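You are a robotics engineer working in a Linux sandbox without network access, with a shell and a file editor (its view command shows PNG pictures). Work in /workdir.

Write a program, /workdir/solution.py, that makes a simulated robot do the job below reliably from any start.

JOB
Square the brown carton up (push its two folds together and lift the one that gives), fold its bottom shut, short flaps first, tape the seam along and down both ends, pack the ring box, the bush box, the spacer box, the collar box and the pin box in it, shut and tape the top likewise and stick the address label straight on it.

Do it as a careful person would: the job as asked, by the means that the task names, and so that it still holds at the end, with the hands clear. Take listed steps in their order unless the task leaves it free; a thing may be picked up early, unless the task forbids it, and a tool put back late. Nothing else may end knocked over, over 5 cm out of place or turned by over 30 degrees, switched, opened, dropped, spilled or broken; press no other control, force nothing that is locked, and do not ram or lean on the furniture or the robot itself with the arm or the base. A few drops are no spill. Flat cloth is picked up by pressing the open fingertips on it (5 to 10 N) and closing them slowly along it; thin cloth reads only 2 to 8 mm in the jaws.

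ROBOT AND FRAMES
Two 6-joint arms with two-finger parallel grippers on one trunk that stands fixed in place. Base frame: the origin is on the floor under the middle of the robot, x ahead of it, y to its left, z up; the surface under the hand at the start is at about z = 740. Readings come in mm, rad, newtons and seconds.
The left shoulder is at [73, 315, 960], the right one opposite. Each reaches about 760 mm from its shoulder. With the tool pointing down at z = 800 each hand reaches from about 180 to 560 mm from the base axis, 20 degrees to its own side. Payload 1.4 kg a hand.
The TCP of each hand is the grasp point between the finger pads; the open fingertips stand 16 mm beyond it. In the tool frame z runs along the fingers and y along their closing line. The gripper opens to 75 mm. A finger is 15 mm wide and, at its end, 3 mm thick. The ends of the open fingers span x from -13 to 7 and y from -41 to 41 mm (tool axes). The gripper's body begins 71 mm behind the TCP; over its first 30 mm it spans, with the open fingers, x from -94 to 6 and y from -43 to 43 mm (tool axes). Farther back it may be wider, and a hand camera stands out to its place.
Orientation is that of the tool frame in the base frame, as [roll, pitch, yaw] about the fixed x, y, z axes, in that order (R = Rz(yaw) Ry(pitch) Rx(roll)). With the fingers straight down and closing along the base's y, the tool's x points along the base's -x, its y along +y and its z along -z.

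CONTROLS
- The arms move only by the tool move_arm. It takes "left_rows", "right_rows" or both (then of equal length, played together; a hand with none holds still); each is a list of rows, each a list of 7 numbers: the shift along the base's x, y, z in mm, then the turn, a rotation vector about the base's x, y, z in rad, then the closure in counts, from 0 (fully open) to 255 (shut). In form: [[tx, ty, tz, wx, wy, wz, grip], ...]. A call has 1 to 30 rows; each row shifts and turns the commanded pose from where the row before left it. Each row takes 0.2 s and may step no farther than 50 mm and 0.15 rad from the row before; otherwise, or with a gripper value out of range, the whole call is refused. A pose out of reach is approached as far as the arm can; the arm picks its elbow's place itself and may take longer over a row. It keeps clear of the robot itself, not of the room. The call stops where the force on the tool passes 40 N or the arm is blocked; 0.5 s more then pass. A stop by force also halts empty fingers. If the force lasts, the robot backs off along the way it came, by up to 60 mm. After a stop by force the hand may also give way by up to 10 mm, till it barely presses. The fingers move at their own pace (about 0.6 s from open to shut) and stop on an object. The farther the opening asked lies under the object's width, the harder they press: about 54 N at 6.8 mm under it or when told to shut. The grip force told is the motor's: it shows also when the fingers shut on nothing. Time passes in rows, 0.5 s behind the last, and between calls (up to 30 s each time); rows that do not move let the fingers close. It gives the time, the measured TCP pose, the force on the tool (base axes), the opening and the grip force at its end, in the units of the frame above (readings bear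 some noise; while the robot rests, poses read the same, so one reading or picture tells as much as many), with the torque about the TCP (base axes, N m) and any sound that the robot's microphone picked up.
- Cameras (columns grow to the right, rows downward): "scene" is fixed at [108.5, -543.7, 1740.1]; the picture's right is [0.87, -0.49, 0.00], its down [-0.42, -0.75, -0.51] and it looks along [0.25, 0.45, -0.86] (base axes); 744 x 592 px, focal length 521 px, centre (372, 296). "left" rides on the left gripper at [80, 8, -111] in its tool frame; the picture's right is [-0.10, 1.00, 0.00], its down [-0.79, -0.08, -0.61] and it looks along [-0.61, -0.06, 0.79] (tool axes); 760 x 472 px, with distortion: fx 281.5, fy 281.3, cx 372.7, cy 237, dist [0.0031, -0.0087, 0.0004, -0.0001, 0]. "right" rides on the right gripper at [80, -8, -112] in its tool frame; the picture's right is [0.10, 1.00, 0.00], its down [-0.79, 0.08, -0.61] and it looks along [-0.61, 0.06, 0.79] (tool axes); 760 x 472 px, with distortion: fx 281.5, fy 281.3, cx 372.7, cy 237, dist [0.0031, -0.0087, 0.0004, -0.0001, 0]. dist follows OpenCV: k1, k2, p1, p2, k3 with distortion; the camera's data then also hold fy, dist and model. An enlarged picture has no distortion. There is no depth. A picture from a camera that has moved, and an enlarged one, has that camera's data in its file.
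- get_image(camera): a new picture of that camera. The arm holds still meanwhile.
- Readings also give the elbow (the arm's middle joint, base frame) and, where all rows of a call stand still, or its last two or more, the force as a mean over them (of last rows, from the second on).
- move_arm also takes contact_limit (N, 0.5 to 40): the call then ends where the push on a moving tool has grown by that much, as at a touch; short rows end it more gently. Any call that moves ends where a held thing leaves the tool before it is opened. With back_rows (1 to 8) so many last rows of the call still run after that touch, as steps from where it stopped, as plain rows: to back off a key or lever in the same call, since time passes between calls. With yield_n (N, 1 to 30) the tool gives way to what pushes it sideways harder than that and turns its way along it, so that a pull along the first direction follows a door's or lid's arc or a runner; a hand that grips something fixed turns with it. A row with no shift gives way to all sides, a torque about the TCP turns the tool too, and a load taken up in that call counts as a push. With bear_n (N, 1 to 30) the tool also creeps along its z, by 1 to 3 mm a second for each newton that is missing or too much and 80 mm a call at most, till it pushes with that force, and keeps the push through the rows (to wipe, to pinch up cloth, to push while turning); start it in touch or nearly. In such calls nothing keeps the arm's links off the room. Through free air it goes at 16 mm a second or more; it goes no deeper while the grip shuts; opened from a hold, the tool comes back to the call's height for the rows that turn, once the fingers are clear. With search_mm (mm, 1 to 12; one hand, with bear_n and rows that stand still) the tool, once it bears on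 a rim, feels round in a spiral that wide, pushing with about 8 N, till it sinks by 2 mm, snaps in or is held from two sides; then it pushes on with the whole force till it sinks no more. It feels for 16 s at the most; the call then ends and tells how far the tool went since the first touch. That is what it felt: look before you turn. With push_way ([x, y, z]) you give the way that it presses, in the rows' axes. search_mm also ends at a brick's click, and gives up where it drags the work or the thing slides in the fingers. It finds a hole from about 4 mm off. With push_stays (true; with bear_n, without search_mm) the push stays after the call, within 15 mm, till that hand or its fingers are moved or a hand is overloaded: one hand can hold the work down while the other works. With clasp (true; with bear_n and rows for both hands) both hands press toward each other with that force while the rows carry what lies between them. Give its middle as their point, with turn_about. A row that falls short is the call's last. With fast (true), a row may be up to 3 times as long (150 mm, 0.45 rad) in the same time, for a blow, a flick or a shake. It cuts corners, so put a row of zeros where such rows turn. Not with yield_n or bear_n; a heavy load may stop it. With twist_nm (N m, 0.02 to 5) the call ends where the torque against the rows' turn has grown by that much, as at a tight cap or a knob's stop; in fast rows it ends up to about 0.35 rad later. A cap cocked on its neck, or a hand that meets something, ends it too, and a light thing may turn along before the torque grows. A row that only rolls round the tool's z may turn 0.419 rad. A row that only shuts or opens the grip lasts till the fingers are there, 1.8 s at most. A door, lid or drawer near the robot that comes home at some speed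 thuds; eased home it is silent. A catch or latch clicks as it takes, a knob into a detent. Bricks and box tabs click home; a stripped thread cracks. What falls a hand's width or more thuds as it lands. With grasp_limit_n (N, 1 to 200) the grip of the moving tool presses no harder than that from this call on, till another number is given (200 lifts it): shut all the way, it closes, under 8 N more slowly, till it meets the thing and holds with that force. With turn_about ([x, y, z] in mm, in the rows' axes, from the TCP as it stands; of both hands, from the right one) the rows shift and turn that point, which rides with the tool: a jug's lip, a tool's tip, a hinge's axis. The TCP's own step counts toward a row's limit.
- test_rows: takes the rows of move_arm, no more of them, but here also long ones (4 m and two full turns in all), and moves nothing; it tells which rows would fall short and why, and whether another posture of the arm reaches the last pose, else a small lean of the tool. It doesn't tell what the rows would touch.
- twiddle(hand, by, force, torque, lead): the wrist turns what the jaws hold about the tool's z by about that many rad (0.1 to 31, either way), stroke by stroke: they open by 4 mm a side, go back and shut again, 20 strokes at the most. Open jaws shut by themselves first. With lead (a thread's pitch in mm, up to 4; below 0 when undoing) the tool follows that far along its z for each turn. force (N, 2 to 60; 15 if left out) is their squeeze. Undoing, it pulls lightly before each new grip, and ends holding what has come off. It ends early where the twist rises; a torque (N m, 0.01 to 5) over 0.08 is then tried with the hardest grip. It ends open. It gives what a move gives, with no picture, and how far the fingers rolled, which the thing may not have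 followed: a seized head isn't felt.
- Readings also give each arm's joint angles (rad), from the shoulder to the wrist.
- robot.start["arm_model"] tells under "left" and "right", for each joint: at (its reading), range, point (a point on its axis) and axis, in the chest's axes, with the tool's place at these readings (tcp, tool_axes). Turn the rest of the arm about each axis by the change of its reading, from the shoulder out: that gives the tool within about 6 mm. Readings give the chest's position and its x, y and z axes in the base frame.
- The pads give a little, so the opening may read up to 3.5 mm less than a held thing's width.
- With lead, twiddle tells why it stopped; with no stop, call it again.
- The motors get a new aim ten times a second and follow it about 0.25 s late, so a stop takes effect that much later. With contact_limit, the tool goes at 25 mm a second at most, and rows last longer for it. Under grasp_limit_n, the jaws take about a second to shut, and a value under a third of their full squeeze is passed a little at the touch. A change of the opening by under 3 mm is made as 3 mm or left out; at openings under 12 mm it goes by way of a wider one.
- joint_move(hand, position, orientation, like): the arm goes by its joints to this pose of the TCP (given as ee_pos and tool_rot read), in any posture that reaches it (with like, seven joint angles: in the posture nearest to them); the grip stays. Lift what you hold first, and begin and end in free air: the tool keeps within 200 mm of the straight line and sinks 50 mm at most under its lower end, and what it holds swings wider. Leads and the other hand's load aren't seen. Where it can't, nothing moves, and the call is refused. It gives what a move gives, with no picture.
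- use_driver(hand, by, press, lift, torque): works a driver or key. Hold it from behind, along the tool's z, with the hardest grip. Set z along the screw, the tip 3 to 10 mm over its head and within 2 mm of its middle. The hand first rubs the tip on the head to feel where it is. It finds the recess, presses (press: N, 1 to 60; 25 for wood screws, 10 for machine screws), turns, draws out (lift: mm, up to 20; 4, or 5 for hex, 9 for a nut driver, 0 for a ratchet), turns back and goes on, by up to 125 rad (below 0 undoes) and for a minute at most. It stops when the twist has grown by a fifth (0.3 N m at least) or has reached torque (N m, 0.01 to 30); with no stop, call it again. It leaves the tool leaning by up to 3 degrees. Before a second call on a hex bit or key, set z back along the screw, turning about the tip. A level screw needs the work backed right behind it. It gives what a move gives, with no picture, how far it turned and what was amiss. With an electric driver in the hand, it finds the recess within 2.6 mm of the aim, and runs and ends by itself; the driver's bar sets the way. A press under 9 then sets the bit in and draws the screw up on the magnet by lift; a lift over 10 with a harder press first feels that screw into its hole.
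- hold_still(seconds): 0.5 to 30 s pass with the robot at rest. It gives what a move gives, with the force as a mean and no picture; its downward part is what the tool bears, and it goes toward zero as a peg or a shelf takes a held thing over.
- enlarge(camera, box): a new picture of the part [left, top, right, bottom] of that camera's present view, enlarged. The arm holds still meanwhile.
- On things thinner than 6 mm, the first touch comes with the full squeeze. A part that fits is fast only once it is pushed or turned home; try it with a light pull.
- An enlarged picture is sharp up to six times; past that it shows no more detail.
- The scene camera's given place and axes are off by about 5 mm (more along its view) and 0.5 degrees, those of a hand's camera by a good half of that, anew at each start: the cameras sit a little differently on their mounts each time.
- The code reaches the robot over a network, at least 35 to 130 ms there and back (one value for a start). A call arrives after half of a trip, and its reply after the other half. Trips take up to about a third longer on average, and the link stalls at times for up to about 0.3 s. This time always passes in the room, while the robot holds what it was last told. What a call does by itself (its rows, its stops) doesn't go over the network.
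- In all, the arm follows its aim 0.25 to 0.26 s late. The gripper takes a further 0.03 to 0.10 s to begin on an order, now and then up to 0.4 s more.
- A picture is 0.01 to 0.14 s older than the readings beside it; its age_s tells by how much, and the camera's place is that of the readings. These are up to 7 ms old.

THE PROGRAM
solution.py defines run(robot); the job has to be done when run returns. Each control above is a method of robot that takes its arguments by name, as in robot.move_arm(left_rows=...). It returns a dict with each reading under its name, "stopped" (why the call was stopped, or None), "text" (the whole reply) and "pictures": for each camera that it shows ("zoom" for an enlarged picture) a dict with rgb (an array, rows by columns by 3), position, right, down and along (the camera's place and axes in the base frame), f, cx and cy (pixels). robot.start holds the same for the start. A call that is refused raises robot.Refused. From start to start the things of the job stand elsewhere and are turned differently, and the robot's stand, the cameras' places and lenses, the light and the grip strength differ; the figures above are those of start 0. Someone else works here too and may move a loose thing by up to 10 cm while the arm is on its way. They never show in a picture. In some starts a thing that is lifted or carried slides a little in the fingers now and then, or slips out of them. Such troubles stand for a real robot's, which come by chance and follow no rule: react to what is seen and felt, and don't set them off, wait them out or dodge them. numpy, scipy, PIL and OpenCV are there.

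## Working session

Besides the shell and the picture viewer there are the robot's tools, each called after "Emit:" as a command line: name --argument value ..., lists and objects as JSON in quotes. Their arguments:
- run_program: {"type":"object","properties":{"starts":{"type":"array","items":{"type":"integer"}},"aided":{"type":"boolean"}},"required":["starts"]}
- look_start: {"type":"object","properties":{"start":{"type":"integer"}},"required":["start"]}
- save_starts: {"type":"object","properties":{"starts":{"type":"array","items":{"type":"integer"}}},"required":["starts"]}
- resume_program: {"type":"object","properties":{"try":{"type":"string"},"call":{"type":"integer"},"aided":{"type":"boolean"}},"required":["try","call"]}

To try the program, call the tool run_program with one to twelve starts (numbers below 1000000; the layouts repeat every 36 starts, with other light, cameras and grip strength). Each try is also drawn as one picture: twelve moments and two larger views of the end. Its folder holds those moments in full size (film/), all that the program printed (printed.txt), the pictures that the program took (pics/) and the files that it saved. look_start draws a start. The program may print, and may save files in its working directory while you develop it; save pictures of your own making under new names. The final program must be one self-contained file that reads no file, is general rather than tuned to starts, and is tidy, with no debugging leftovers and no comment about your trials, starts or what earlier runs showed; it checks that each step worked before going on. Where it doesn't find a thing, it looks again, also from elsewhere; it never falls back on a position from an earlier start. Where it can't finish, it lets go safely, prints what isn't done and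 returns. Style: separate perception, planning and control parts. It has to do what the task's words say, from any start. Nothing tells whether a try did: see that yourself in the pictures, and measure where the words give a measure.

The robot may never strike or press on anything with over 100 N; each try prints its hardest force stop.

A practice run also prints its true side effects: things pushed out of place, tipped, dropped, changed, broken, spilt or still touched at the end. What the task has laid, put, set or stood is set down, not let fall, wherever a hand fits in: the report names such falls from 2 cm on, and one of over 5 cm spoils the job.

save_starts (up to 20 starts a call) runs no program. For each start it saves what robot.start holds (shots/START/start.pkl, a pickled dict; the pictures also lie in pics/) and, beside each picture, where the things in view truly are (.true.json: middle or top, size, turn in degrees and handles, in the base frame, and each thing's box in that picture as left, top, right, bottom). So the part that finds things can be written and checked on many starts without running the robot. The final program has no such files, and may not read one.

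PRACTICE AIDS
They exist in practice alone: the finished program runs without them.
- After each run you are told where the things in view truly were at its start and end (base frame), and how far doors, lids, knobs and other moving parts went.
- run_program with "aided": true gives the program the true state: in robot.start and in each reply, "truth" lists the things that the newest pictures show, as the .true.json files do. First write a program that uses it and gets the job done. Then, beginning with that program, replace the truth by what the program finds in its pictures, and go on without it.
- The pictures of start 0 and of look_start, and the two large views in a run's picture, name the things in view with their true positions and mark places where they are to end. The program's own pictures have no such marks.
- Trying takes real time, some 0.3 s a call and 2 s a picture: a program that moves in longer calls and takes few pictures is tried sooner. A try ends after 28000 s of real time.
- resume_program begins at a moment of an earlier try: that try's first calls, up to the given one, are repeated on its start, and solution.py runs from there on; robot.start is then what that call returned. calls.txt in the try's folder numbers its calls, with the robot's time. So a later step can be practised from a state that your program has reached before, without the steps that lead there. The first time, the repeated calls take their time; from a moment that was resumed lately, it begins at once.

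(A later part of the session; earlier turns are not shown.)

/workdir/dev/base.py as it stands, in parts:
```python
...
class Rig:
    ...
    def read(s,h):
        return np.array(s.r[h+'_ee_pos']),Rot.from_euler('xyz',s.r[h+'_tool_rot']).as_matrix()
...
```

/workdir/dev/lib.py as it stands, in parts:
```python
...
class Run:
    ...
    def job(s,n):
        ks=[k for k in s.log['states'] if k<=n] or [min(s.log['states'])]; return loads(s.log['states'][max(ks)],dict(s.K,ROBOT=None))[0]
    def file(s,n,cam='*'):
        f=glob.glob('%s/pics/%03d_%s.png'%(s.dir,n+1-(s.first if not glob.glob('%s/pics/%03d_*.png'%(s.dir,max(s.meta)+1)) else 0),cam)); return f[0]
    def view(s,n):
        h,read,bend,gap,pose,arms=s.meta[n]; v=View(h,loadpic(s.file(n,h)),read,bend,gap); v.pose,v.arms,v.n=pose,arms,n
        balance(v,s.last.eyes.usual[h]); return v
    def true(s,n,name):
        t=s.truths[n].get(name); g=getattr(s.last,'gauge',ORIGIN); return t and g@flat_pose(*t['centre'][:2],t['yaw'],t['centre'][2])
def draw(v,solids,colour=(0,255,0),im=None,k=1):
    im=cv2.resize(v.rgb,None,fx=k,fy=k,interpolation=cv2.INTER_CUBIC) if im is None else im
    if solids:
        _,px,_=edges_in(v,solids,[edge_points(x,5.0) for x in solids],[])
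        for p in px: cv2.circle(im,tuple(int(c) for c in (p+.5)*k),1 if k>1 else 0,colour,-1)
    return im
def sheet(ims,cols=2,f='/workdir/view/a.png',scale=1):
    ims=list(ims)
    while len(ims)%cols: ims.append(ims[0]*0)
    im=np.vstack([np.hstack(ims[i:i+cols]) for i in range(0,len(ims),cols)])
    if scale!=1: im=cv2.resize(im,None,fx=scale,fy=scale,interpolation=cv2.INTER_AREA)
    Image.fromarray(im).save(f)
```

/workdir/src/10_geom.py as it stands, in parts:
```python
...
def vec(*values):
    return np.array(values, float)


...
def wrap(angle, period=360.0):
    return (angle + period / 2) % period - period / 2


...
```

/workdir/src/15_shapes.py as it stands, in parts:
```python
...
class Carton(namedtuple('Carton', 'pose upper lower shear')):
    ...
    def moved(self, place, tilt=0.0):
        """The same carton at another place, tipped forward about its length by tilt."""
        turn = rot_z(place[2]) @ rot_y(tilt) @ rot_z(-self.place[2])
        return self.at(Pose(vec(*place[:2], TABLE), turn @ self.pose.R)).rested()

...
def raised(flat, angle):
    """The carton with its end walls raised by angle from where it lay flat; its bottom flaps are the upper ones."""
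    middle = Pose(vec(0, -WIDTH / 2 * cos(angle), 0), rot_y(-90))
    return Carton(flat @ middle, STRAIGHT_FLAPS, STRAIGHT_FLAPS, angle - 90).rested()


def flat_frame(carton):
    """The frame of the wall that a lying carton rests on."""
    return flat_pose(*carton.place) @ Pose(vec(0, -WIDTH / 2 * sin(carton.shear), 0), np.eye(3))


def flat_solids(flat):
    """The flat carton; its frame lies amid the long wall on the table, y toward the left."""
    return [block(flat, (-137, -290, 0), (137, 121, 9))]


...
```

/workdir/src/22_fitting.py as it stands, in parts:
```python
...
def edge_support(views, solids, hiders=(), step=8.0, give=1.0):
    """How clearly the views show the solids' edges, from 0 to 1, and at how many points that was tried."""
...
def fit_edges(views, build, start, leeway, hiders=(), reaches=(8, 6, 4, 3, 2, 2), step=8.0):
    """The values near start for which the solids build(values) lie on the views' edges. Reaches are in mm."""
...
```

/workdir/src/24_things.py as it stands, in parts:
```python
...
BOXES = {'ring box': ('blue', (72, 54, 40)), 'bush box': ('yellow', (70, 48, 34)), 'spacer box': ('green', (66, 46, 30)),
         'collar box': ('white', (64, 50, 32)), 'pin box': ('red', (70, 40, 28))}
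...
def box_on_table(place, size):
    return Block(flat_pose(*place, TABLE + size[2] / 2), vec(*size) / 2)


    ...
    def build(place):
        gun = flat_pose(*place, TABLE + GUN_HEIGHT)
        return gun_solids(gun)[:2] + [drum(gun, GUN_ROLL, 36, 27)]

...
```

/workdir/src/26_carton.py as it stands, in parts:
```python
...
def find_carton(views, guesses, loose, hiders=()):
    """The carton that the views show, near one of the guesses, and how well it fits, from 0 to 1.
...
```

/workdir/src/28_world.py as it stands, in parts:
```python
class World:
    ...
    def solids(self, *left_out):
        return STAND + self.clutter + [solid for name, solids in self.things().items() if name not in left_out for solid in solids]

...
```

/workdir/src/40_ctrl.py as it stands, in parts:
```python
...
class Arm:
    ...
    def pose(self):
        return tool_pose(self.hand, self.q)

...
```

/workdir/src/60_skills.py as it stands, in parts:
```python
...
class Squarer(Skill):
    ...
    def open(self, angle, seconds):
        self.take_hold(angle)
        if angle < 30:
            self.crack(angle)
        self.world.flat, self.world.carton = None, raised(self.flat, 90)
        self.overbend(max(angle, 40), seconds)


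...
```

```bash
cd /workdir; cat src/70_job.py; cat dev/dev.py dev/build.py dev/lib.py
```

```text
# =============================================================================
# The job, step by step
# =============================================================================

ATTEMPTS = 4
BOX_WEIGHT = 2.5


class Job:
    """Each step first looks how things stand, so that it can be begun anew after trouble."""

    def __init__(self, robot):
        self.rig, self.world = Rig(robot), World()
        self.mover = Mover(self.rig, self.world)
        self.eyes, self.porter = Eyes(self.mover), Porter(self.mover)
        self.layout = self.gun_home = None
        self.in_hand = {}       # by hand: the name of the thing, its grasp and where it was taken from

    def steps(self):
        return [('look over the table', self.look_over),
                ('make room', self.make_room),
                ('square the carton up', self.square_up),
                ('fold the bottom shut', self.fold_bottom),
                ('tape the bottom', lambda: self.tape(self.layout.bottom)),
                ('turn the carton over', self.turn_over),
                *[('pack the ' + name, lambda name=name: self.pack(name)) for name in SLOTS],
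                ('fold the top shut', self.fold_top),
                ('tape the top', lambda: self.tape(self.layout.top)),
                ('stick the label on', self.stick_label),
                ('put the tape gun back', self.put_gun_back)]

    def attempt(self, name, step):
        """Whether the step could be done."""
        for count in range(ATTEMPTS):
            try:
                if count:
                    self.recover()
                step()
                return True
            except (Trouble, self.rig.robot.Refused) as trouble:
                print('%s: %s' % (name, trouble))
        return False

    def recover(self):
        """Get the hands free after trouble: find what has slipped from them and set down what has not."""
        self.eyes.sure = False
        self.mover.recover()
        for hand, (name, grasp, source) in list(self.in_hand.items()):
            arm = self.rig[hand]
            if abs(arm.opening - grasp.width) > 7 or not arm.carried:
                self.porter.release(hand, grasp.gap)
                self.laid(hand, flat_pose(*(arm.aim @ grasp.held.inverse()).p[:2], source.yaw, source.p[2]))
                self.eyes.locate_gun() if name == 'gun' else self.eyes.locate_box(name)
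            elif name != 'gun':
                self.put(hand, source)

    # ------------------------------------------------------------------------- boxes and gun

    def laid(self, hand, pose):
        """Note that the thing from the hand now lies at pose."""
        name = self.in_hand.pop(hand)[0]
        if name == 'gun':
            self.world.gun = pose
        else:
            self.world.boxes[name] = Block(pose, vec(*BOXES[name][1]) / 2)

    def put(self, hand, pose):
        self.porter.put(self.in_hand[hand][1], pose)
        self.laid(hand, pose)

    def pick(self, name, grasp, pose, solids, weight, middle):
        try:
            self.porter.pick(grasp, pose, solids, weight, middle)
        finally:
            if self.rig[grasp.hand].carried:
                self.in_hand[grasp.hand] = (name, grasp, pose)
                self.world.remove(name)

    def fetch_box(self, name, plan):
        """Pick up a box as plan(box) says: a grasp and what is to follow. Gives the latter."""
        world = self.world
        for _ in range(4):
            box = world.boxes[name]
            grasp, sequel = plan(box)
            self.porter.hover(grasp, box.pose)
            self.eyes.locate_box(name, self.eyes.look(grasp.hand))
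            distance, angle = box.pose.gap(world.boxes[name].pose)
            if distance < 8 and angle < 10:
                box = world.boxes[name]
                self.pick(name, grasp, box.pose, [box], BOX_WEIGHT, box.pose.p)
                return sequel
        raise Trouble('the %s does not stay where it is' % name)

    def fetch_gun(self, hold):
        world, grasp = self.world, gun_grasp(hold)
        if 'right' in self.in_hand:
            if self.in_hand['right'][1].hold is hold:
                return
            self.put('right', self.layout.gun_rest)
        for _ in range(4):
            gun = world.gun
            if margin('right', [(gun @ hold).backed(height) for height in (0, HOVER)]) < 2:
                if hold is CARRY_GRASP:
                    raise Trouble('the tape gun is out of reach')
                self.move_gun(self.layout.gun_rest)
                continue
            self.porter.hover(grasp, gun)
            self.eyes.locate_gun()
            if gun.gap(world.gun)[0] < 15:
                return self.pick('gun', grasp, world.gun, gun_solids(world.gun), GUN_WEIGHT, world.gun.at(GUN_MIDDLE))
        raise Trouble('the tape gun does not stay where it is')

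    def move_gun(self, goal):
        self.fetch_gun(CARRY_GRASP)
        self.put('right', goal)

    def park(self, name):
        def plan(box):
            solids = self.world.solids(name)
            grasp, room = best_grasp(box, solids)
            if room < -8:
                raise Trouble('there is no way to grasp the ' + name)
            return grasp, (grasp.hand, best_parking(box, grasp, self.world.table, solids, self.layout.busy))

        self.put(*self.fetch_box(name, plan))

    def clear_boxes(self):
        """Park the boxes that lie in the way or could not be packed from where they lie, the freest first."""
        world = self.world
        for _ in range(2 * len(BOXES)):
            names = [name for name in world.boxes if self.layout.misplaced(name, world)]
            if not names:
                break
            self.park(max(names, key=lambda name: best_grasp(world.boxes[name], world.solids(name))[1]))

    # ------------------------------------------------------------------------- the steps

    def look_over(self):
        for hand in SIDE:
            self.rig.home(hand)
        self.eyes.survey()
        self.gun_home, self.layout = self.world.gun, Layout(self.world)

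    def make_room(self):
        self.clear_boxes()
        if not self.world.gun or self.world.gun.gap(self.layout.gun_rest)[0] > 30:
            self.move_gun(self.layout.gun_rest)

    def square_up(self):
        world, goal = self.world, flat_pose(*self.layout.squaring)
        for _ in range(8):
            if world.carton:
                self.eyes.locate_lying()
            self.clear_boxes()
            if world.carton:
                short = -world.carton.shear
                if short < 3.5:
                    return
                Squarer(self.mover, flat_frame(world.carton)).open(90 - short, min(7.0, 0.4 * short))
                continue
            distance, angle = world.flat.gap(goal)
            if distance < 14 and angle < 5:
                Squarer(self.mover, world.flat).open(2, 7.0)
                continue
            Squarer(self.mover, world.flat).hover()
            self.eyes.locate_flat()
            Squarer(self.mover, world.flat).drag(drag_path(world.flat, goal, world.solids('carton')))
            self.eyes.locate_flat()
        raise Trouble('the carton does not stay square')

    def tumble(self, place, spot):
        """Give the carton a quarter turn forward."""
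        before = self.world.carton
        self.clear_boxes()
        self.mover.carry(tumble_path(before, place), spot)
        self.eyes.locate_carton(self.world.carton, before, shear=3)
        if self.world.carton.pose.R[:, 2] @ before.pose.R[:, 2] > 0.7:
            raise Trouble('the carton did not turn')

    def slide(self, place, within=16.0):
        """Bring the carton to a place unless it is there."""
        for _ in range(3):
            if norm((self.world.carton.place - place) * (1, 1, 3)) < within:
                break
            self.clear_boxes()
            self.mover.carry(slide_path(self.world.carton, place), SLIDE_SPOT, 11.0)
            self.eyes.locate_carton()

    def fold_bottom(self):
        world = self.world
        self.eyes.make_sure()
        if world.carton.pose.R[2, 2] < 0.7:
            self.tumble(self.layout.folding, STAND_SPOT)
        self.slide(self.layout.folding, 35)
        for _ in range(5):
            angles = world.carton.upper
            risen = [hand for hand in SIDE if angles[hand] < 80 and angles['near'] < 20]
            if risen:
                Folder(self.mover).crease_shorts(risen)
            elif min(angles['near'], angles['far']) < 37:
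                Folder(self.mover).crease_longs()
            else:
                return
            self.eyes.locate_flaps()
        raise Trouble('the flaps do not stay folded')

    def tape(self, place):
        world = self.world
        if 'right' in self.in_hand:
            self.put('right', self.layout.gun_rest)
        self.eyes.make_sure()
        self.slide(place)
        self.fetch_gun(TAPE_GRASP)
        Taper(self.mover).tape()
        self.put('right', self.layout.gun_rest)
        self.eyes.locate_flaps()
        if min(world.carton.upper[name] for name in SIDES) < 82:
            raise Trouble('the tape does not hold the flaps')
        world.carton = world.carton.bent(**SHUT_FLAPS)

    def turn_over(self):
        world = self.world
        self.eyes.make_sure()
        if world.carton.upper['near'] > 60:
            if world.carton.pose.R[2, 2] > 0.7:
                self.tumble(self.layout.tipping, TIP_SPOT)
            if world.carton.pose.R[2, 2] > -0.7:
                self.tumble(self.layout.packing, TIP_SPOT)
            world.carton = world.carton.inverted()
        self.slide(self.layout.packing, 30)
        for _ in range(3):
            upright = [hand for hand in SIDE if world.carton.upper[hand] > -48]
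            if not upright:
                return
            Folder(self.mover).spread(upright)
            self.eyes.locate_flaps()
        raise Trouble('the short flaps do not stay spread')

    def pack(self, name):
        world = self.world
        self.eyes.make_sure()
        self.mover.stand_aside(OTHER[hand_for(world.boxes[name].pose)])

        def plan(box):
            grasp, way = best_packing(name, box, world.carton, world.solids('carton', name))
            if not grasp:
                raise Trouble('the %s cannot be packed from where it lies' % name)
            return grasp, (grasp, way)

        if not best_packing(name, world.boxes[name], world.carton, world.solids('carton', name))[0]:
            self.park(name)
        grasp, way = self.fetch_box(name, plan)
        self.porter.pack(grasp, way)
        del self.in_hand[grasp.hand]
        self.eyes.look(grasp.hand)
        self.eyes.locate_flaps()

    def fold_top(self):
        world = self.world
        self.eyes.make_sure()
        for _ in range(3):
            angles = world.carton.upper
            if max(angles['near'], angles['far']) < 20:
                Folder(self.mover).close_over_goods()
            elif min(angles['near'], angles['far']) < 37:
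                Folder(self.mover).crease_longs()
            else:
                return
            self.eyes.locate_flaps()
        raise Trouble('the flaps do not stay folded')

    def stick_label(self):
        self.eyes.make_sure()
        self.mover.stand_aside('right')
        self.eyes.locate_label()
        labeller = Labeller(self.mover)
        labeller.peel()
        labeller.bring()
        self.eyes.look('right', 'left')
        labeller.stick()
        self.eyes.locate_carton()

    def put_gun_back(self):
        world = self.world
        self.eyes.make_sure()
        self.slide(place_clear_of(world, self.gun_home), 10)
        self.mover.stand_aside('left')
        self.move_gun(self.gun_home)
        self.eyes.locate_gun()
        distance, angle = world.gun.gap(self.gun_home)
        if distance > 20 or angle > 12:
            raise Trouble('the tape gun is not in its place')

    def finish(self):
        """Set down what the hands hold and take them clear."""
        self.recover()
        if 'right' in self.in_hand:
            self.put('right', self.layout.gun_rest)
        self.mover.stand_aside(*SIDE)


def run(robot):
    job = Job(robot)
    steps = job.steps()
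    while steps and job.attempt(*steps[0]):
        steps.pop(0)
    job.attempt('take the hands clear', job.finish)
    print('Not done: ' + '; '.join(name for name, _ in steps) if steps else 'All done.')

# ---------------- dev only
import pickle, base64, os, sys, io, zlib, time, traceback
np.set_printoptions(precision=1, suppress=True, linewidth=200)
def plain(o):
    if isinstance(o,Pose): return ('POSE',o.p,o.R)
    if isinstance(o,(Block,Drum)): return [plain(v) for v in o]
    if isinstance(o,dict): return {k:plain(v) for k,v in o.items()}
    if isinstance(o,list): return [plain(v) for v in o]
    return o
def unplain(o):
    if isinstance(o,tuple) and len(o)==3 and isinstance(o[0],str) and o[0]=='POSE': return Pose(o[1],o[2])
    if isinstance(o,dict): return {k:unplain(v) for k,v in o.items()}
    if isinstance(o,list): return [unplain(v) for v in o]
    return o
_G=globals()
def dumps(o,known={}):
    ids={id(v):k for k,v in _G.items() if (isinstance(v,type) and getattr(v,'__module__',None)==Pose.__module__) or k in('TAPE_GRASP','CARRY_GRASP')}
    ids.update({id(v):k for k,v in known.items() if v is not None})
    class P(pickle.Pickler):
        def persistent_id(s,x): return ids.get(id(x))
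        def reducer_override(s,x): return (Relief,(x.corner,x.cell,x.heights)) if isinstance(x,Relief) else NotImplemented
    f=io.BytesIO(); P(f,4).dump(o); return zlib.compress(f.getvalue())
def loads(b,known={}):
    class U(pickle.Unpickler):
        def persistent_load(s,k): return known[k] if k in known else _G[k]
    return U(io.BytesIO(zlib.decompress(b))).load()
class D: n=0; t=0; T={}; calls=[]; views=[]; states={}; fits=[]; job=None; step=0; static=None; truths={}; fresh={}; trace=None
def note(*a):
    if D.trace is None: D.trace=open('trace.txt','w')
    print('%4d %5.0fs'%(D.n,D.t),*a,file=D.trace,flush=True)
def known():
    j=D.job; return dict(ROBOT=j.rig.robot,BUSY=j.layout and j.layout.busy,CLUTTER=j.world.clutter if j.layout else None)
def mark():
    j=D.job
    if j.layout and D.static is None: D.static=dumps(dict(BUSY=j.layout.busy,CLUTTER=j.world.clutter))
    D.states[D.n]=dumps((j,D.step,D.n,D.T),known())
def wrapm(cls,name,before=None,after=None):
    f=getattr(cls,name)
    def g(s,*a,**k):
        if before: before(s,*a,**k)
        r=f(s,*a,**k)
        if after: after(s,r,*a,**k)
        return r
    setattr(cls,name,g)
def brief(T):
    short=lambda k: ''.join(w[0] for w in k.split()[2:4])
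    return ' '.join('%s=%.0f'%(short(k),t['now']) for k,t in sorted(T.items(),key=lambda a:a[0].split()[3:4]+a[0].split()[2:3]) if 'now' in t)
def gauge(p):
    j=D.job; g=getattr(j,'gauge',None); return vec(*p) if g is None else g.at(vec(*p))
def install():
    def called(s,r,name,**a):
        D.n+=1; D.t=r.get('time_s',D.t); T={t['name']:t for t in r.get('truth') or []}
        if name in('get_image','enlarge'): D.T.update(T); D.truths[D.n]=T; D.fresh.update(T)
        elif name!='get_image': D.fresh={}
        D.calls.append((D.n,name,{k:v for k,v in r.items() if k not in('pictures','truth')},{h:(s[h].aim.p,s[h].pose.p) for h in SIDE}))
        for l in (r.get('text') or '').split('\n'):
            if 'out of reach' in l or l.startswith('heard'): note('  !',l[:160])
        if r.get('stopped'): note('  !! stopped',r['stopped'],*[(h,s[h].force,s[h].pose.p-s[h].aim.p) for h in SIDE])
    wrapm(Rig,'call',after=called)
    def looked(s,V,*hands):
        for i,v in enumerate(V): v.n=D.n-len(V)+i+1; D.views.append(v)
    wrapm(Rig,'look',after=looked)
    def moving(s,speed=0,turn=0,push=None,rest=0,**routes):
        for h,r in routes.items():
            for p in ([r] if isinstance(r,Pose) else r):
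                q,m=solve_arm(h,p)
                if m<0.5: note('  !! reach',h,p.p,q,round(m,1)); break
    wrapm(Rig,'move',before=moving)
    f=find_carton
    def fc(views,guesses,loose,hiders=()):
        t=time.process_time(); c,fit=f(views,guesses,loose,hiders); D.fits.append(([v.n for v in views],guesses,loose,hiders,c,fit)); T=D.fresh; e=''
        if 'brown carton' in T and 'brown carton back wall' in T: e='err %s'%(c.pose.p-gauge((vec(*T['brown carton']['centre'])+T['brown carton back wall']['centre'])/2))
        note('carton',c.place,'z %.0f up %.2f shear %.1f'%(c.pose.p[2],c.pose.R[2,2],c.shear),' '.join('%s=%.0f'%(k[0],c.upper[k]) for k in('left','right','near','far')),'fit %.2f'%fit,'moved',c.place-guesses[0].place,e,'|',brief(T),'%.1fs'%(time.process_time()-t)); return c,fit
    _G['find_carton']=fc
    def tell(name,pose,dyaw=0,off=(0,0,0),period=180):
        t=D.fresh.get(name); j=D.job
        note(name,pose.p,'%.0f'%pose.yaw,*(['err',pose.at(off)-gauge(t['centre']),'%.1f'%wrap(pose.yaw-t['yaw']-dyaw-getattr(j,'gauge',ORIGIN).yaw,period),'tilt',t.get('tilt')] if t else []))
        mark()
    wrapm(Eyes,'locate_box',after=lambda s,r,name,*a: tell(name,s.world.boxes[name].pose,0,period=90))
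    wrapm(Eyes,'locate_gun',after=lambda s,r: tell('red tape gun',s.world.gun,0,(93,17.5,0)))
    wrapm(Eyes,'locate_label',after=lambda s,r: tell('address label',s.world.label,90))
    wrapm(Eyes,'locate_flat',after=lambda s,r: tell('brown carton',s.world.flat,90))
    wrapm(Eyes,'locate_carton',after=lambda s,r,*a,**k: mark())
    def surveyed(s,r):
        W=s.world; P=[(b.pose.p,vec(*D.T[n]['centre'])) for n,b in W.boxes.items() if n in D.T]
        if P:
            P+=[(W.label.p,vec(*D.T['address label']['centre']))]; A,B=np.array(P)[:,0],np.array(P)[:,1]; a,b=A-A.mean(0),B-B.mean(0)
            R=rot_z(deg(math.atan2((b[:,0]*a[:,1]-b[:,1]*a[:,0]).sum(),(b[:,:2]*a[:,:2]).sum()))); D.job.gauge=Pose(A.mean(0)-R@B.mean(0),R); note('gauge',D.job.gauge.p,D.job.gauge.yaw,np.abs(D.job.gauge.at(B)-A).max())
        note('flat',W.flat.p,W.flat.yaw,'gun',W.gun.p,W.gun.yaw,'label',W.label.p,{n:b.pose.p[:2] for n,b in W.boxes.items()})
    wrapm(Eyes,'survey',after=surveyed)
    wrapm(Job,'look_over',after=lambda s,r: note('layout',*[getattr(s.layout,k) for k in 'squaring folding bottom tipping packing top'.split()],s.layout.gun_rest.p,s.layout.gun_rest.yaw))
    def arg(a): return '%s/%.0f'%(a.p,a.yaw) if isinstance(a,Pose) else '%s lean %.0f gap %.0f'%(a.hand,deg(math.acos(-a.hold.R[2,2])),a.gap) if isinstance(a,Grasp) else '' if isinstance(a,list) and a and not isinstance(a[0],str) else str(a)
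    for cls,names in ((Porter,'pick put pack'),(Squarer,'drag take_hold crack overbend'),(Folder,'crease_shorts crease_longs spread close_over_goods'),(Taper,'hold_flaps first_end along_seam second_end'),(Labeller,'peel bring stick'),(Mover,'carry recover')):
        for n in names.split():
            if hasattr(cls,n): wrapm(cls,n,before=lambda s,*a,n=n,**k: note('>',n,*[arg(x) for x in a]))
    wrapm(Taper,'roll',after=lambda s,r,*a,**k: note('   roll',a[-1],k.get('push',''),s.roller))
    wrapm(Porter,'pick',after=lambda s,r,g,*a: note('   gap %.1f'%s.rig[g.hand].opening))
    wrapm(Squarer,'squeeze',after=lambda s,r,*a,**k: note('   squeeze',a[0][-1],a[1],*[s.flat.local(s.rig[h].pose.p)-s.flat.local(s.rig[h].aim.p) for h in SIDE]))
    def recovering(s): note('TROUBLE',sys.exc_info()[1] or '')
    _G['print']=lambda *a,**k: (_print(*a,**k), 'file' in k or note('PRINT',*a))
_print=print
def save():
    V={v.n:(v.hand,v.read,v.bend,v.gap,v.pose,v.arms) for v in D.views}
    pickle.dump(dict(static=D.static,states=D.states,calls=D.calls,truths=D.truths,views=dumps(V),fits=dumps([(*f[:3],[],*f[4:]) for f in D.fits])),open('log.pkl','wb'))
def snap(cam='scene',X=None,rr=260):
    rig=D.job.rig
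    if X is None: return rig.call('get_image',camera=cam)
    p=D.job.scene; d=np.array(X,float)-p['position']; z=d@p['along']; u=p['cx']+p['f']*(d@p['right'])/z; v=p['cy']+p['f']*(d@p['down'])/z; h=rr*p['f']/z; W,H=744,592
    rig.call('enlarge',camera='scene',box=[int(max(0,u-h*W/H)),int(max(0,v-h)),int(min(W,u+h*W/H)),int(min(H,v+h))])
def extra(job): pass
def run(robot):
    install()
    if RESUME:
        static,state=pickle.loads(base64.b64decode(RESUME)); D.static=static; K=loads(static) if static else {}
        D.job,D.step,D.n,D.T=loads(state,dict(K,ROBOT=robot))
    else:
        D.job=Job(robot); D.job.scene={k:v for k,v in robot.start['pictures']['scene'].items() if k!='rgb'}
    job=D.job; steps=job.steps()
    try:
        extra(job)
        while D.step<min(LAST+1,len(steps)):
            note('==',D.step,steps[D.step][0]); mark()
            if not job.attempt(*steps[D.step]): print('FAILED',steps[D.step][0]); break
            D.step+=1
        else:
            mark()
            if D.step==len(steps): job.attempt('clear',job.finish); print('All done.')
    except Exception: print(traceback.format_exc()[-900:])
    save()
import sys,glob,pickle,base64
# build.py LAST [extra.py|-] [run_start call]
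last=int(sys.argv[1]); res=''
if len(sys.argv)>3:
    d=glob.glob('/workdir/runs/%s*'%sys.argv[3]); assert len(d)==1,d
    log=pickle.load(open(d[0]+'/log.pkl','rb')); res=base64.b64encode(pickle.dumps((log['static'],log['states'][int(sys.argv[4])]))).decode(); print(d[0],len(res))
src=''.join(open(f).read() for f in sorted(glob.glob('/workdir/src/*.py')))
src+='\nLAST=%d\nRESUME=%r\n'%(last,res)+open('/workdir/dev/dev.py').read()
if len(sys.argv)>2 and sys.argv[2]!='-':
    for e in sys.argv[2].split(','): src+=open('/workdir/dev/%s.py'%e).read()
open('/workdir/solution.py','w').write(src); compile(src,'solution.py','exec')
import glob,json
from PIL import Image
for _f in sorted(glob.glob('/workdir/src/*.py')): exec(compile(open(_f).read(),_f,'exec'))
LAST=99;RESUME=''
exec(open('/workdir/dev/dev.py').read())
def loadpic(f):
    p=json.load(open(f[:-4]+'.json')); p['rgb']=np.array(Image.open(f).convert('RGB')); return p
class Run:
    def __init__(s,name):
        d=glob.glob('/workdir/runs/%s'%name if 'start' in name else '/workdir/runs/%s_*'%name); assert len(d)==1,d
        s.dir=d[0]; s.log=pickle.load(open(s.dir+'/log.pkl','rb')); s.meta=loads(s.log['views']); s.fits=loads(s.log['fits']); s.K=loads(s.log['static']) if s.log['static'] else {}
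        s.truths=s.log['truths']; s.calls={c[0]:c for c in s.log['calls']}; s.last=s.job(10**6); s.first=min(s.calls)-1
    def job(s,n):
        ks=[k for k in s.log['states'] if k<=n] or [min(s.log['states'])]; return loads(s.log['states'][max(ks)],dict(s.K,ROBOT=None))[0]
    def file(s,n,cam='*'):
        f=glob.glob('%s/pics/%03d_%s.png'%(s.dir,n+1-(s.first if not glob.glob('%s/pics/%03d_*.png'%(s.dir,max(s.meta)+1)) else 0),cam)); return f[0]
    def view(s,n):
        h,read,bend,gap,pose,arms=s.meta[n]; v=View(h,loadpic(s.file(n,h)),read,bend,gap); v.pose,v.arms,v.n=pose,arms,n
        balance(v,s.last.eyes.usual[h]); return v
    def true(s,n,name):
        t=s.truths[n].get(name); g=getattr(s.last,'gauge',ORIGIN); return t and g@flat_pose(*t['centre'][:2],t['yaw'],t['centre'][2])
def draw(v,solids,colour=(0,255,0),im=None,k=1):
    im=cv2.resize(v.rgb,None,fx=k,fy=k,interpolation=cv2.INTER_CUBIC) if im is None else im
    if solids:
        _,px,_=edges_in(v,solids,[edge_points(x,5.0) for x in solids],[])
        for p in px: cv2.circle(im,tuple(int(c) for c in (p+.5)*k),1 if k>1 else 0,colour,-1)
    return im
def sheet(ims,cols=2,f='/workdir/view/a.png',scale=1):
    ims=list(ims)
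    while len(ims)%cols: ims.append(ims[0]*0)
    im=np.vstack([np.hstack(ims[i:i+cols]) for i in range(0,len(ims),cols)])
    if scale!=1: im=cv2.resize(im,None,fx=scale,fy=scale,interpolation=cv2.INTER_AREA)
    Image.fromarray(im).save(f)
```

```bash
cd /workdir; ls runs/062_start13/pics | grep png | tail -12; sed -n 55,90p runs/062_start13/calls.txt | cut -c1-100; ls runs/062_start6/pics | grep png | tail -14; cat runs/062_start6/trace.txt | cut -c1-220; cat /tmp/v.py
```

```text
054_right.png
058_left.png
059_right.png
063_left.png
064_right.png
068_left.png
069_right.png
072_left.png
073_right.png
078_left.png
085_left.png
108_left.png
55 74.0 s move_arm
56 74.8 s move_arm
57 74.8 s get_image
58 74.9 s get_image
59 78.0 s move_arm
60 78.7 s move_arm
61 78.8 s get_image
62 78.9 s get_image
63 109.7 s move_arm
64 113.7 s move_arm
65 114.4 s move_arm
66 114.5 s get_image
67 117.0 s move_arm
68 123.6 s move_arm
69 124.5 s move_arm
70 125.2 s move_arm
71 125.4 s get_image
72 126.4 s move_arm
73 127.8 s move_arm
74 129.1 s move_arm
75 130.5 s move_arm
76 131.9 s move_arm
77 133.2 s move_arm
78 134.8 s move_arm
79 136.2 s move_arm
80 137.6 s move_arm
81 139.0 s move_arm
82 140.3 s move_arm
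83 141.5 s move_arm
84 142.5 s move_arm
85 144.5 s move_arm
86 146.1 s move_arm
87 150.3 s move_arm
88 156.8 s move_arm
89 157.5 s move_arm
90 157.6 s get_image
182_left.png
183_right.png
187_right.png
190_right.png
195_right.png
200_left.png
201_right.png
204_right.png
214_left.png
215_right.png
219_right.png
222_right.png
247_left.png
248_right.png
   0     0s == 0 look over the table
  62    76s gauge [-7.2 -1.2  0. ] 0.13838339663923252 5.459083879062291
  62    76s flat [485.5  12.5 740. ] 2.8245804918311985 gun [ 379.1 -386.1  769. ] -4.598777046549305 label [618.6 313.1 815. ] {'ring box': array([523.9, 233.8]), 'bush box': array([359.3, 414. ]), 'spacer box': array([
  62    76s layout [410 -35   0] [380 -50   0] [460 -58  32] [420 -50   0] [370   0   0] [460 -58  32] [ 370. -460.  769.] -100.0
  62    76s == 1 make room
  66   112s pin box [ 316.  -526.3  754. ] 12 err [ 1.  -1.9  0. ] -0.7 tilt 0
  66   112s > pick right lean 0 gap 62 [ 316.  -526.3  754. ]/12  2.5 [ 316.  -526.3  754. ]
  71   119s    gap 39.5
  71   119s > put right lean 0 gap 62 [ 452. -482.  754.]/-90
  83   135s spacer box [352.5 299.8 755. ] 84 err [ 3.5 -1.9  0. ] 0.1 tilt 0
  83   135s > pick left lean 0 gap 68 [352.5 299.8 755. ]/84  2.5 [352.5 299.8 755. ]
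  90   145s    gap 45.7
  90   145s > put left lean 0 gap 68 [326. 496. 755.]/90
 102   169s ring box [530.4 234.4 760. ] 97 err [5.2 0.4 0. ] 0.5 tilt 0
 102   169s > pick left lean 0 gap 75 [530.4 234.4 760. ]/97  2.5 [530.4 234.4 760. ]
 109   178s    gap 53.8
 109   178s > put left lean 0 gap 75 [396. 496. 760.]/180
 122   202s red tape gun [ 378.3 -386.6  769. ] -4 err [-5.5 -1.8  0. ] -0.7 tilt 0
 122   202s > pick right lean 0 gap 50 [ 378.3 -386.6  769. ]/-4  4.0 [ 479.  -377.8  769. ]
 129   212s    gap 21.8
 129   212s > put right lean 0 gap 50 [ 370. -460.  769.]/-100
 135   224s == 2 square the carton up
 147   242s brown carton [488.7   6.  740. ] 3 err [-6. -8. -2.] 1.3 tilt 0
 147   242s > drag 
 167   277s brown carton [431.8 -22.8 740. ] -3 err [ 2.9 -1.7 -2. ] -2.0 tilt 0
 176   290s pin box [ 450.3 -477.9  754. ] -89 err [0.3 3.2 0. ] 1.3 tilt 0
 176   290s brown carton [417.7 -22.  740. ] 0 err [-11.2  -0.9  -2. ] 1.2 tilt 0
 176   290s > drag 
 192   315s brown carton [416.3 -29.  740. ] 1 err [-8.5 -1.8 -2. ] 2.7 tilt 0
 192   315s > take_hold 2
 198   326s    squeeze 2 0 [ 1.   0.6 -3. ] [ 1.4 -3.  -5.5]
 199   328s    squeeze 2 0 [-1.1 20.9 -5. ] [ 0.5 -6.5 -6.3]
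 199   328s > crack 2
 200   330s    squeeze 2 8 [-0.7  0.1 -5. ] [-0.3  1.  -3.6]
 201   331s    squeeze 9 12 [-1.6  0.7 -4.5] [1.5 2.9 3. ]
 202   332s    squeeze 10 17 [-1.3  0.8 -4.5] [-1.   5.8  8.3]
 203   334s    squeeze 10 23 [-1.6  0.7 -4.4] [-1.6  6.5  8.9]
 204   335s    squeeze 12 7 [-1.8  0.8 -4.3] [-1.1  4.9  3. ]
 205   337s    squeeze 40.0 5.5 [-0.6  5.  -4.7] [  4.1 -14.5  -2.2]
 205   337s > overbend 40 7.0
 206   340s    squeeze 90.0 5 [ 0.1 -3.5 -4.3] [-3.3 11.9  5.9]
 207   342s    squeeze 108.0 4.5 [-1.3 -2.3 -3.3] [-1.4  7.7 -0.9]
 215   365s carton [426.8 -17.3  -2.7] z 827 up 0.00 shear 0.2 l=-0 r=0 n=0 f=-0 fit 0.89 moved [ 9.4 90.  -3.5]  | bb=0 lb=0 rb=0 bt=0 ft=0 lt=0 bw=88 lw=92 rw=92 0.1s
exec(open('/workdir/dev/lib.py').read())
R=Run('062_start13'); v=R.view(66); W=R.job(62).world; a=draw(v,[W.boxes['collar box']]); draw(v,[R.job(66).world.boxes['collar box']],(255,0,0),a)
R=Run('062_start6'); ims=[a]
for n in (191,192): v=R.view(n); ims.append(draw(v,flat_solids(R.job(192).world.flat)))
ims.append(draw(R.view(215),R.fits[-1][4].solids()))
sheet(ims)
```

```bash
cd /workdir; python3 - <<'E'
s=open('dev/lib.py').read()
a=s.index("    def file(s,n"); b=s.index("    def view(s,n)")
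s=s[:a]+"""    def file(s,n,cam='*'):
        F=sorted((f for f in glob.glob(s.dir+'/pics/*.png') if f.endswith(('left.png','right.png'))),key=lambda f:int(f.split('/')[-1].split('_')[0]))
        return dict(zip(sorted(s.meta)[::-1],F[::-1]))[n]
"""+s[b:]
open('dev/lib.py','w').write(s)
E
python3 /tmp/v.py
```

```text
Traceback (most recent call last):
  File "/tmp/v.py", line 4, in <module>
    for n in (191,192): v=R.view(n); ims.append(draw(v,flat_solids(R.job(192).world.flat)))
                          ~~~~~~^^^
  File "<string>", line 19, in view
KeyError: 191
```

View /workdir/view/a.png

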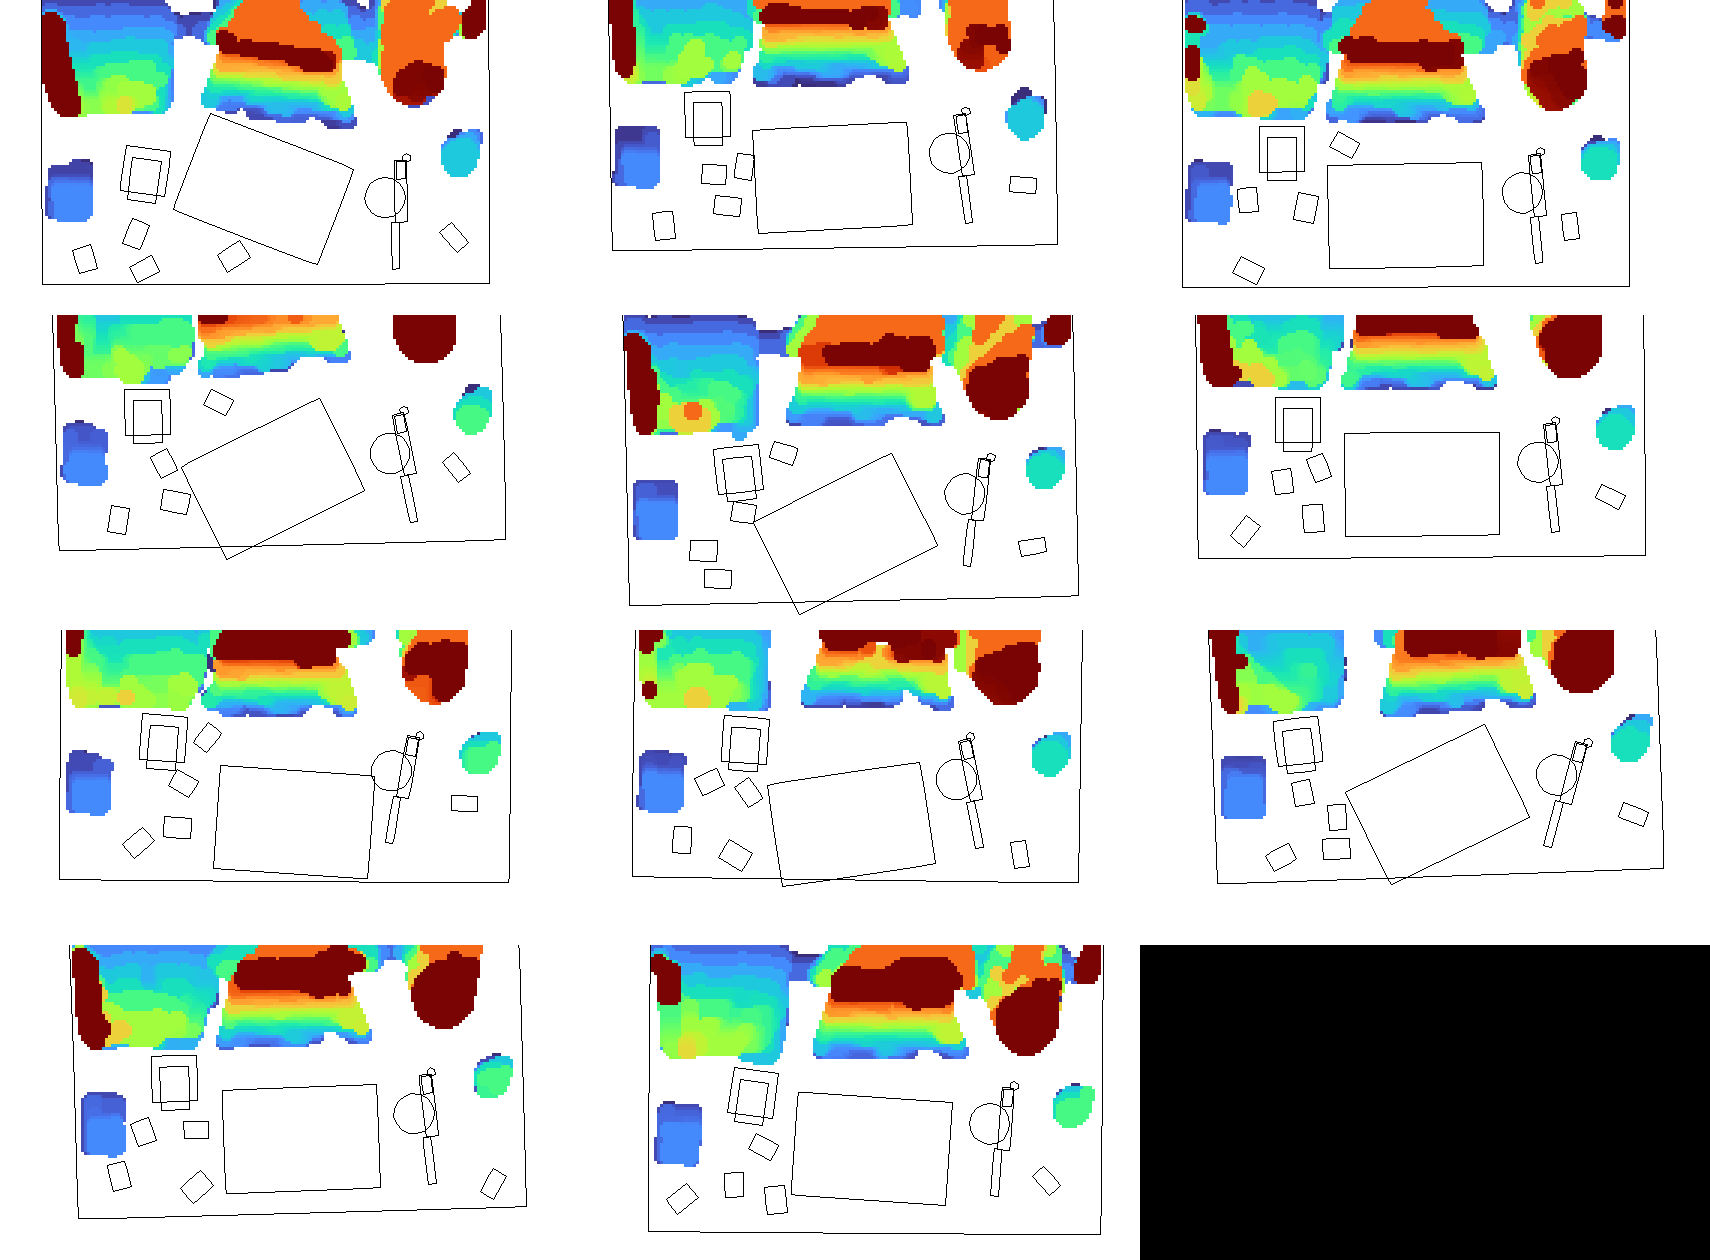

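```bash
cd /workdir; cat > /tmp/v.py <<'E'
exec(open('/workdir/dev/lib.py').read())
R=Run('062_start13'); v=R.view(66); W=R.job(62).world; a=draw(v,[W.boxes['collar box']]); draw(v,[R.job(66).world.boxes['collar box']],(255,0,0),a)
R=Run('062_start6'); ims=[a]; N=sorted(R.meta); print(N[30:])
for n in [n for n in N if 176<n<=192][:2]: v=R.view(n); ims.append(draw(v,flat_solids(R.job(192).world.flat)))
ims.append(draw(R.view(215),R.fits[-1][4].solids()))
sheet(ims)
E
rm view/a.png; python3 /tmp/v.py
```

```text
[66, 83, 102, 122, 140, 141, 144, 147, 156, 157, 160, 163, 167, 172, 173, 176, 185, 186, 189, 192, 214, 215]
```

View /workdir/view/a.png

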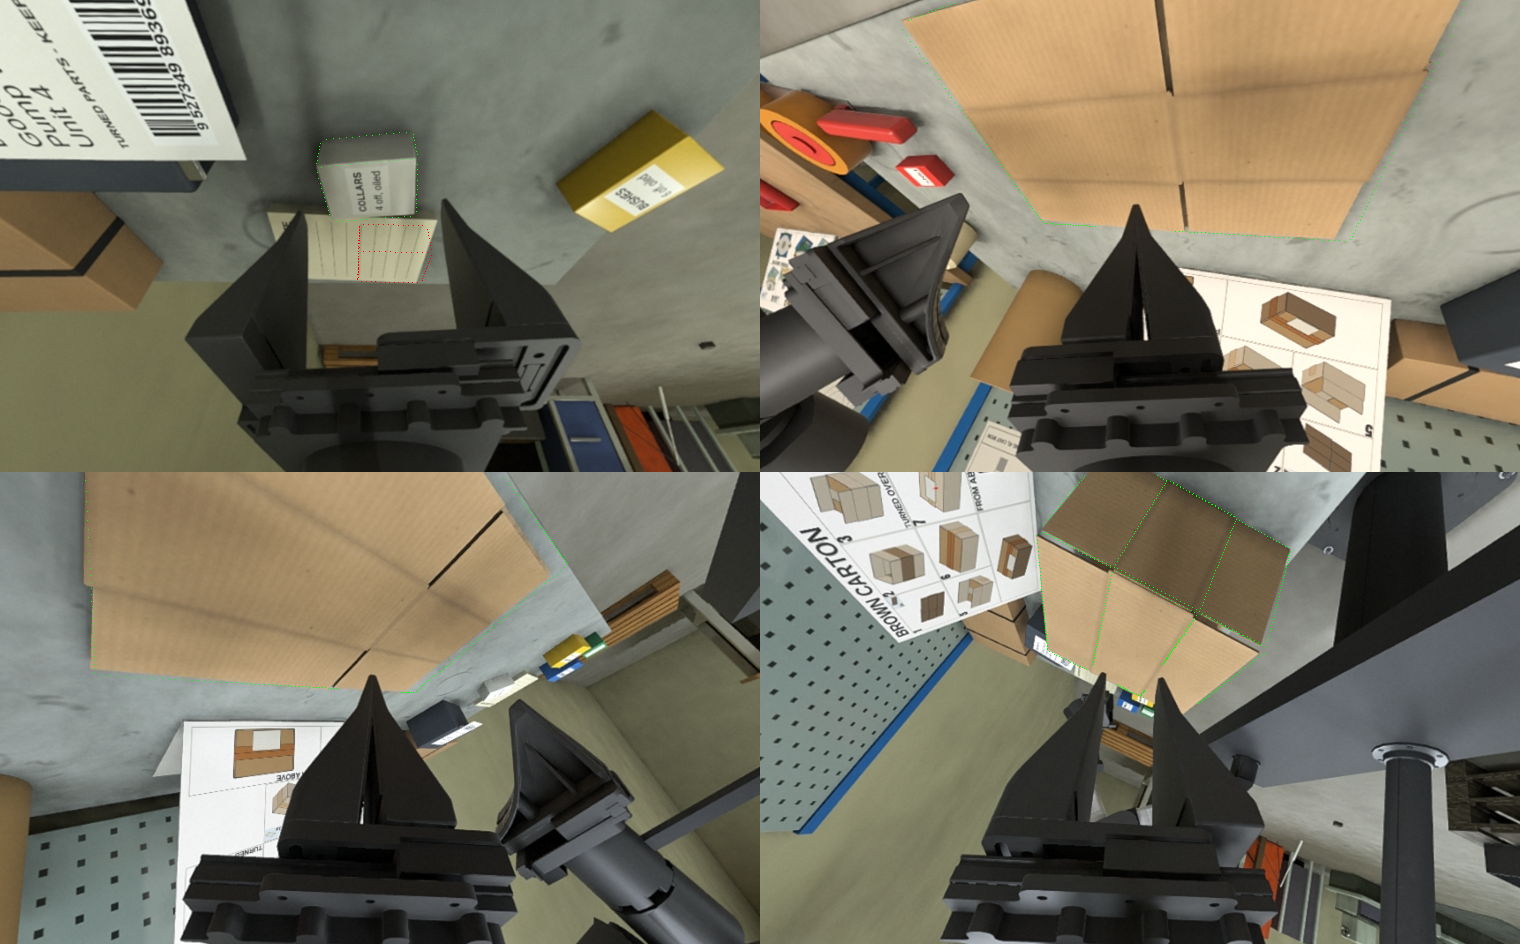

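```bash
cd /workdir; cat > /tmp/v.py <<'E'
exec(open('/workdir/dev/lib.py').read())
import re
for nm in ('062_start13','062_start6','062_start0','062_start1'):
    R=Run(nm); N=sorted(R.meta)
    for l in open(R.dir+'/trace.txt'):
        m=re.match(r' *(\d+) +\d+s (\w+ box) \[',l)
        if m:
            n,name=int(m[1]),m[2]; W=R.job(n-1).world
            if name not in W.boxes: continue
            v=R.view(n); b=W.boxes[name]; H=W.solids(name); size=BOXES[name][1]; out=[]
            for sh in ((0,0,0),(55,0,0),(0,55,0),(-55,0,0),(0,-55,0),(20,20,0),(0,-25,10)):
                p0=vec(*b.pose.p[:2],b.pose.yaw)+sh; build=lambda p:[box_on_table(p,size)]
                p=fit_edges([v],build,p0,(10,10,10),H); s,c=edge_support([v],build(p),H); out.append('%.2f/%d'%(s,c))
                if not any(sh): out.append(str(p-p0))
            print(nm[4:],n,name,*out)
        m=re.match(r' *(\d+) +\d+s brown carton \[(.*)',l)
        if m:
            n=int(m[1]); k=max(i for i in range(1,len(N)) if N[i]<=n and N[i]-N[i-1]==1); V=[R.view(i) for i in N[k-1:k+1]]; W=R.job(n).world
            for sh in ((0,0,0),(15,-15,4)):
              g=raised(W.flat,2); c,fit=find_carton(V,[g.moved(g.place+sh)],{'shear':0.5},W.solids('carton')); f=flat_frame(c); T=R.true(N[k],'brown carton') or R.true(N[k-1],'brown carton')
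              print('   flat',n,'fit %.2f'%fit,f.p-T.p,'%.1f'%wrap(f.yaw-T.yaw-90,180),'%.1f'%c.shear,c.pose.p[2],'old',l.split('err')[1][:26])
E
python3 /tmp/v.py
```

```text
start13 66 collar box 0.59/51 [-0.6 -1.1 -0.6] 0.13/50 0.32/51 0.27/57 0.17/51 0.39/55 0.20/51
start13 71 ring box 0.85/53 [0.6 0.8 0.2] 0.27/53 0.37/65 0.17/62 0.33/59 0.20/45 0.28/64
start13 90 spacer box 0.52/44 [ 2.5  0.8 -0.6] 0.23/57 0.08/47 0.41/49 0.33/31 0.23/44 0.42/44
start6 66 pin box 0.84/44 [ 1.  -1.9 -0.5] 0.19/44 0.18/47 0.08/39 0.28/55 0.13/51 0.21/53
start6 83 spacer box 0.73/44 [ 0.3 -3.7 -0.6] 0.26/52 0.48/48 0.45/53 0.30/30 0.22/52 0.28/44
start6 102 ring box 0.53/53 [2.8 0.1 2. ] 0.48/44 0.31/27 0.22/63 0.20/53 0.14/49 0.31/53
   flat 147 fit 0.71 [-4.8 -0.6 -2. ] -0.7 -88.2 743.7232144342511 old  [-6. -8. -2.] 1.3 tilt 0

   flat 147 fit 0.72 [-5.6 -1.1 -2. ] -0.3 -88.2 743.4740083155375 old  [-6. -8. -2.] 1.3 tilt 0

   flat 167 fit 0.78 [-2.4 -0.4 -2. ] 0.1 -88.1 743.7069190417305 old  [ 2.9 -1.7 -2. ] -2.0 til
   flat 167 fit 0.78 [-2.4 -0.4 -2. ] 0.1 -88.1 743.7069190417302 old  [ 2.9 -1.7 -2. ] -2.0 til
start6 176 pin box 0.89/57 [-1.6  4.1  1.1] 0.14/57 0.59/32 0.33/44 0.57/52 0.17/57 0.64/57
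   flat 176 fit 0.75 [-4.1 -0.2 -2. ] -0.1 -88.2 743.8960154693875 old  [-11.2  -0.9  -2. ] 1.2 t
   flat 176 fit 0.75 [-4.1 -0.2 -2. ] -0.1 -88.2 743.896015469388 old  [-11.2  -0.9  -2. ] 1.2 t
   flat 192 fit 0.78 [-0.2 -1.  -2. ] 0.7 -88.1 743.888792924178 old  [-8.5 -1.8 -2. ] 2.7 tilt
   flat 192 fit 0.78 [-0.1 -1.  -2. ] 0.7 -88.1 743.9024235467059 old  [-8.5 -1.8 -2. ] 2.7 tilt
start0 66 bush box 0.94/49 [0.9 0.4 0.1] 0.21/49 0.26/60 0.17/32 0.23/55 0.14/43 0.23/58
   flat 106 fit 0.89 [-3.1 -0.4 -2. ] 0.3 -88.0 745.0971392265245 old  [-8.6 -2.1 -2. ] 2.0 tilt
   flat 106 fit 0.89 [-3.1 -0.4 -2. ] 0.3 -88.0 745.0971392265247 old  [-8.6 -2.1 -2. ] 2.0 tilt
   flat 116 fit 0.94 [-1.4 -0.7 -2. ] -0.0 -88.0 744.5146096997888 old  [-0.8  2.1 -2. ] -0.0 til
   flat 116 fit 0.94 [-1.4 -0.7 -2. ] -0.0 -88.0 744.5146096997888 old  [-0.8  2.1 -2. ] -0.0 til
   flat 122 fit 0.97 [-1.3  0.3 -2. ] -0.1 -88.0 744.8101091120136 old  [-5.8 -2.4 -2. ] 0.9 tilt
   flat 122 fit 0.97 [-1.3  0.3 -2. ] -0.1 -88.0 744.8101091120136 old  [-5.8 -2.4 -2. ] 0.9 tilt
   flat 132 fit 0.90 [-1.2 -0.6 -2. ] -0.1 -88.0 744.6960758798721 old  [-0.  -2.8 -2. ] -0.7 til
   flat 132 fit 0.90 [-1.2 -0.6 -2. ] -0.1 -88.0 744.6960758798722 old  [-0.  -2.8 -2. ] -0.7 til
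start1 66 ring box 0.91/53 [ 0.8 -0.9  0.1] 0.56/59 0.57/53 0.41/65 0.45/23 0.28/59 0.37/53
   flat 105 fit 0.66 [ 1.9  4.5 -2. ] 0.1 -87.8 746.0920130794915 old  [ 2.9 -1.5 -2. ] 1.2 tilt
   flat 105 fit 0.66 [ 1.9  4.5 -2. ] 0.1 -87.8 746.0920130794924 old  [ 2.9 -1.5 -2. ] 1.2 tilt
   flat 115 fit 0.80 [ 6.4  4.  -2. ] 0.9 -87.9 745.8812128619156 old  [ 4.3 -1.  -2. ] 1.2 tilt
   flat 115 fit 0.80 [ 6.4  4.  -2. ] 0.9 -87.9 745.8812128619154 old  [ 4.3 -1.  -2. ] 1.2 tilt
   flat 121 fit 0.89 [ 6.4  2.9 -2. ] 0.7 -87.8 746.521988675857 old  [ 4.8  0.5 -2. ] 2.9 tilt
   flat 121 fit 0.89 [ 6.4  2.9 -2. ] 0.7 -87.8 746.5219886758567 old  [ 4.8  0.5 -2. ] 2.9 tilt
   flat 131 fit 0.90 [ 7.   2.9 -2. ] 0.7 -87.7 746.9080463777661 old  [ 5.1 -1.1 -2. ] 0.9 tilt
   flat 131 fit 0.91 [ 6.9  2.9 -2. ] 0.8 -87.7 746.9506247861282 old  [ 5.1 -1.1 -2. ] 0.9 tilt
```

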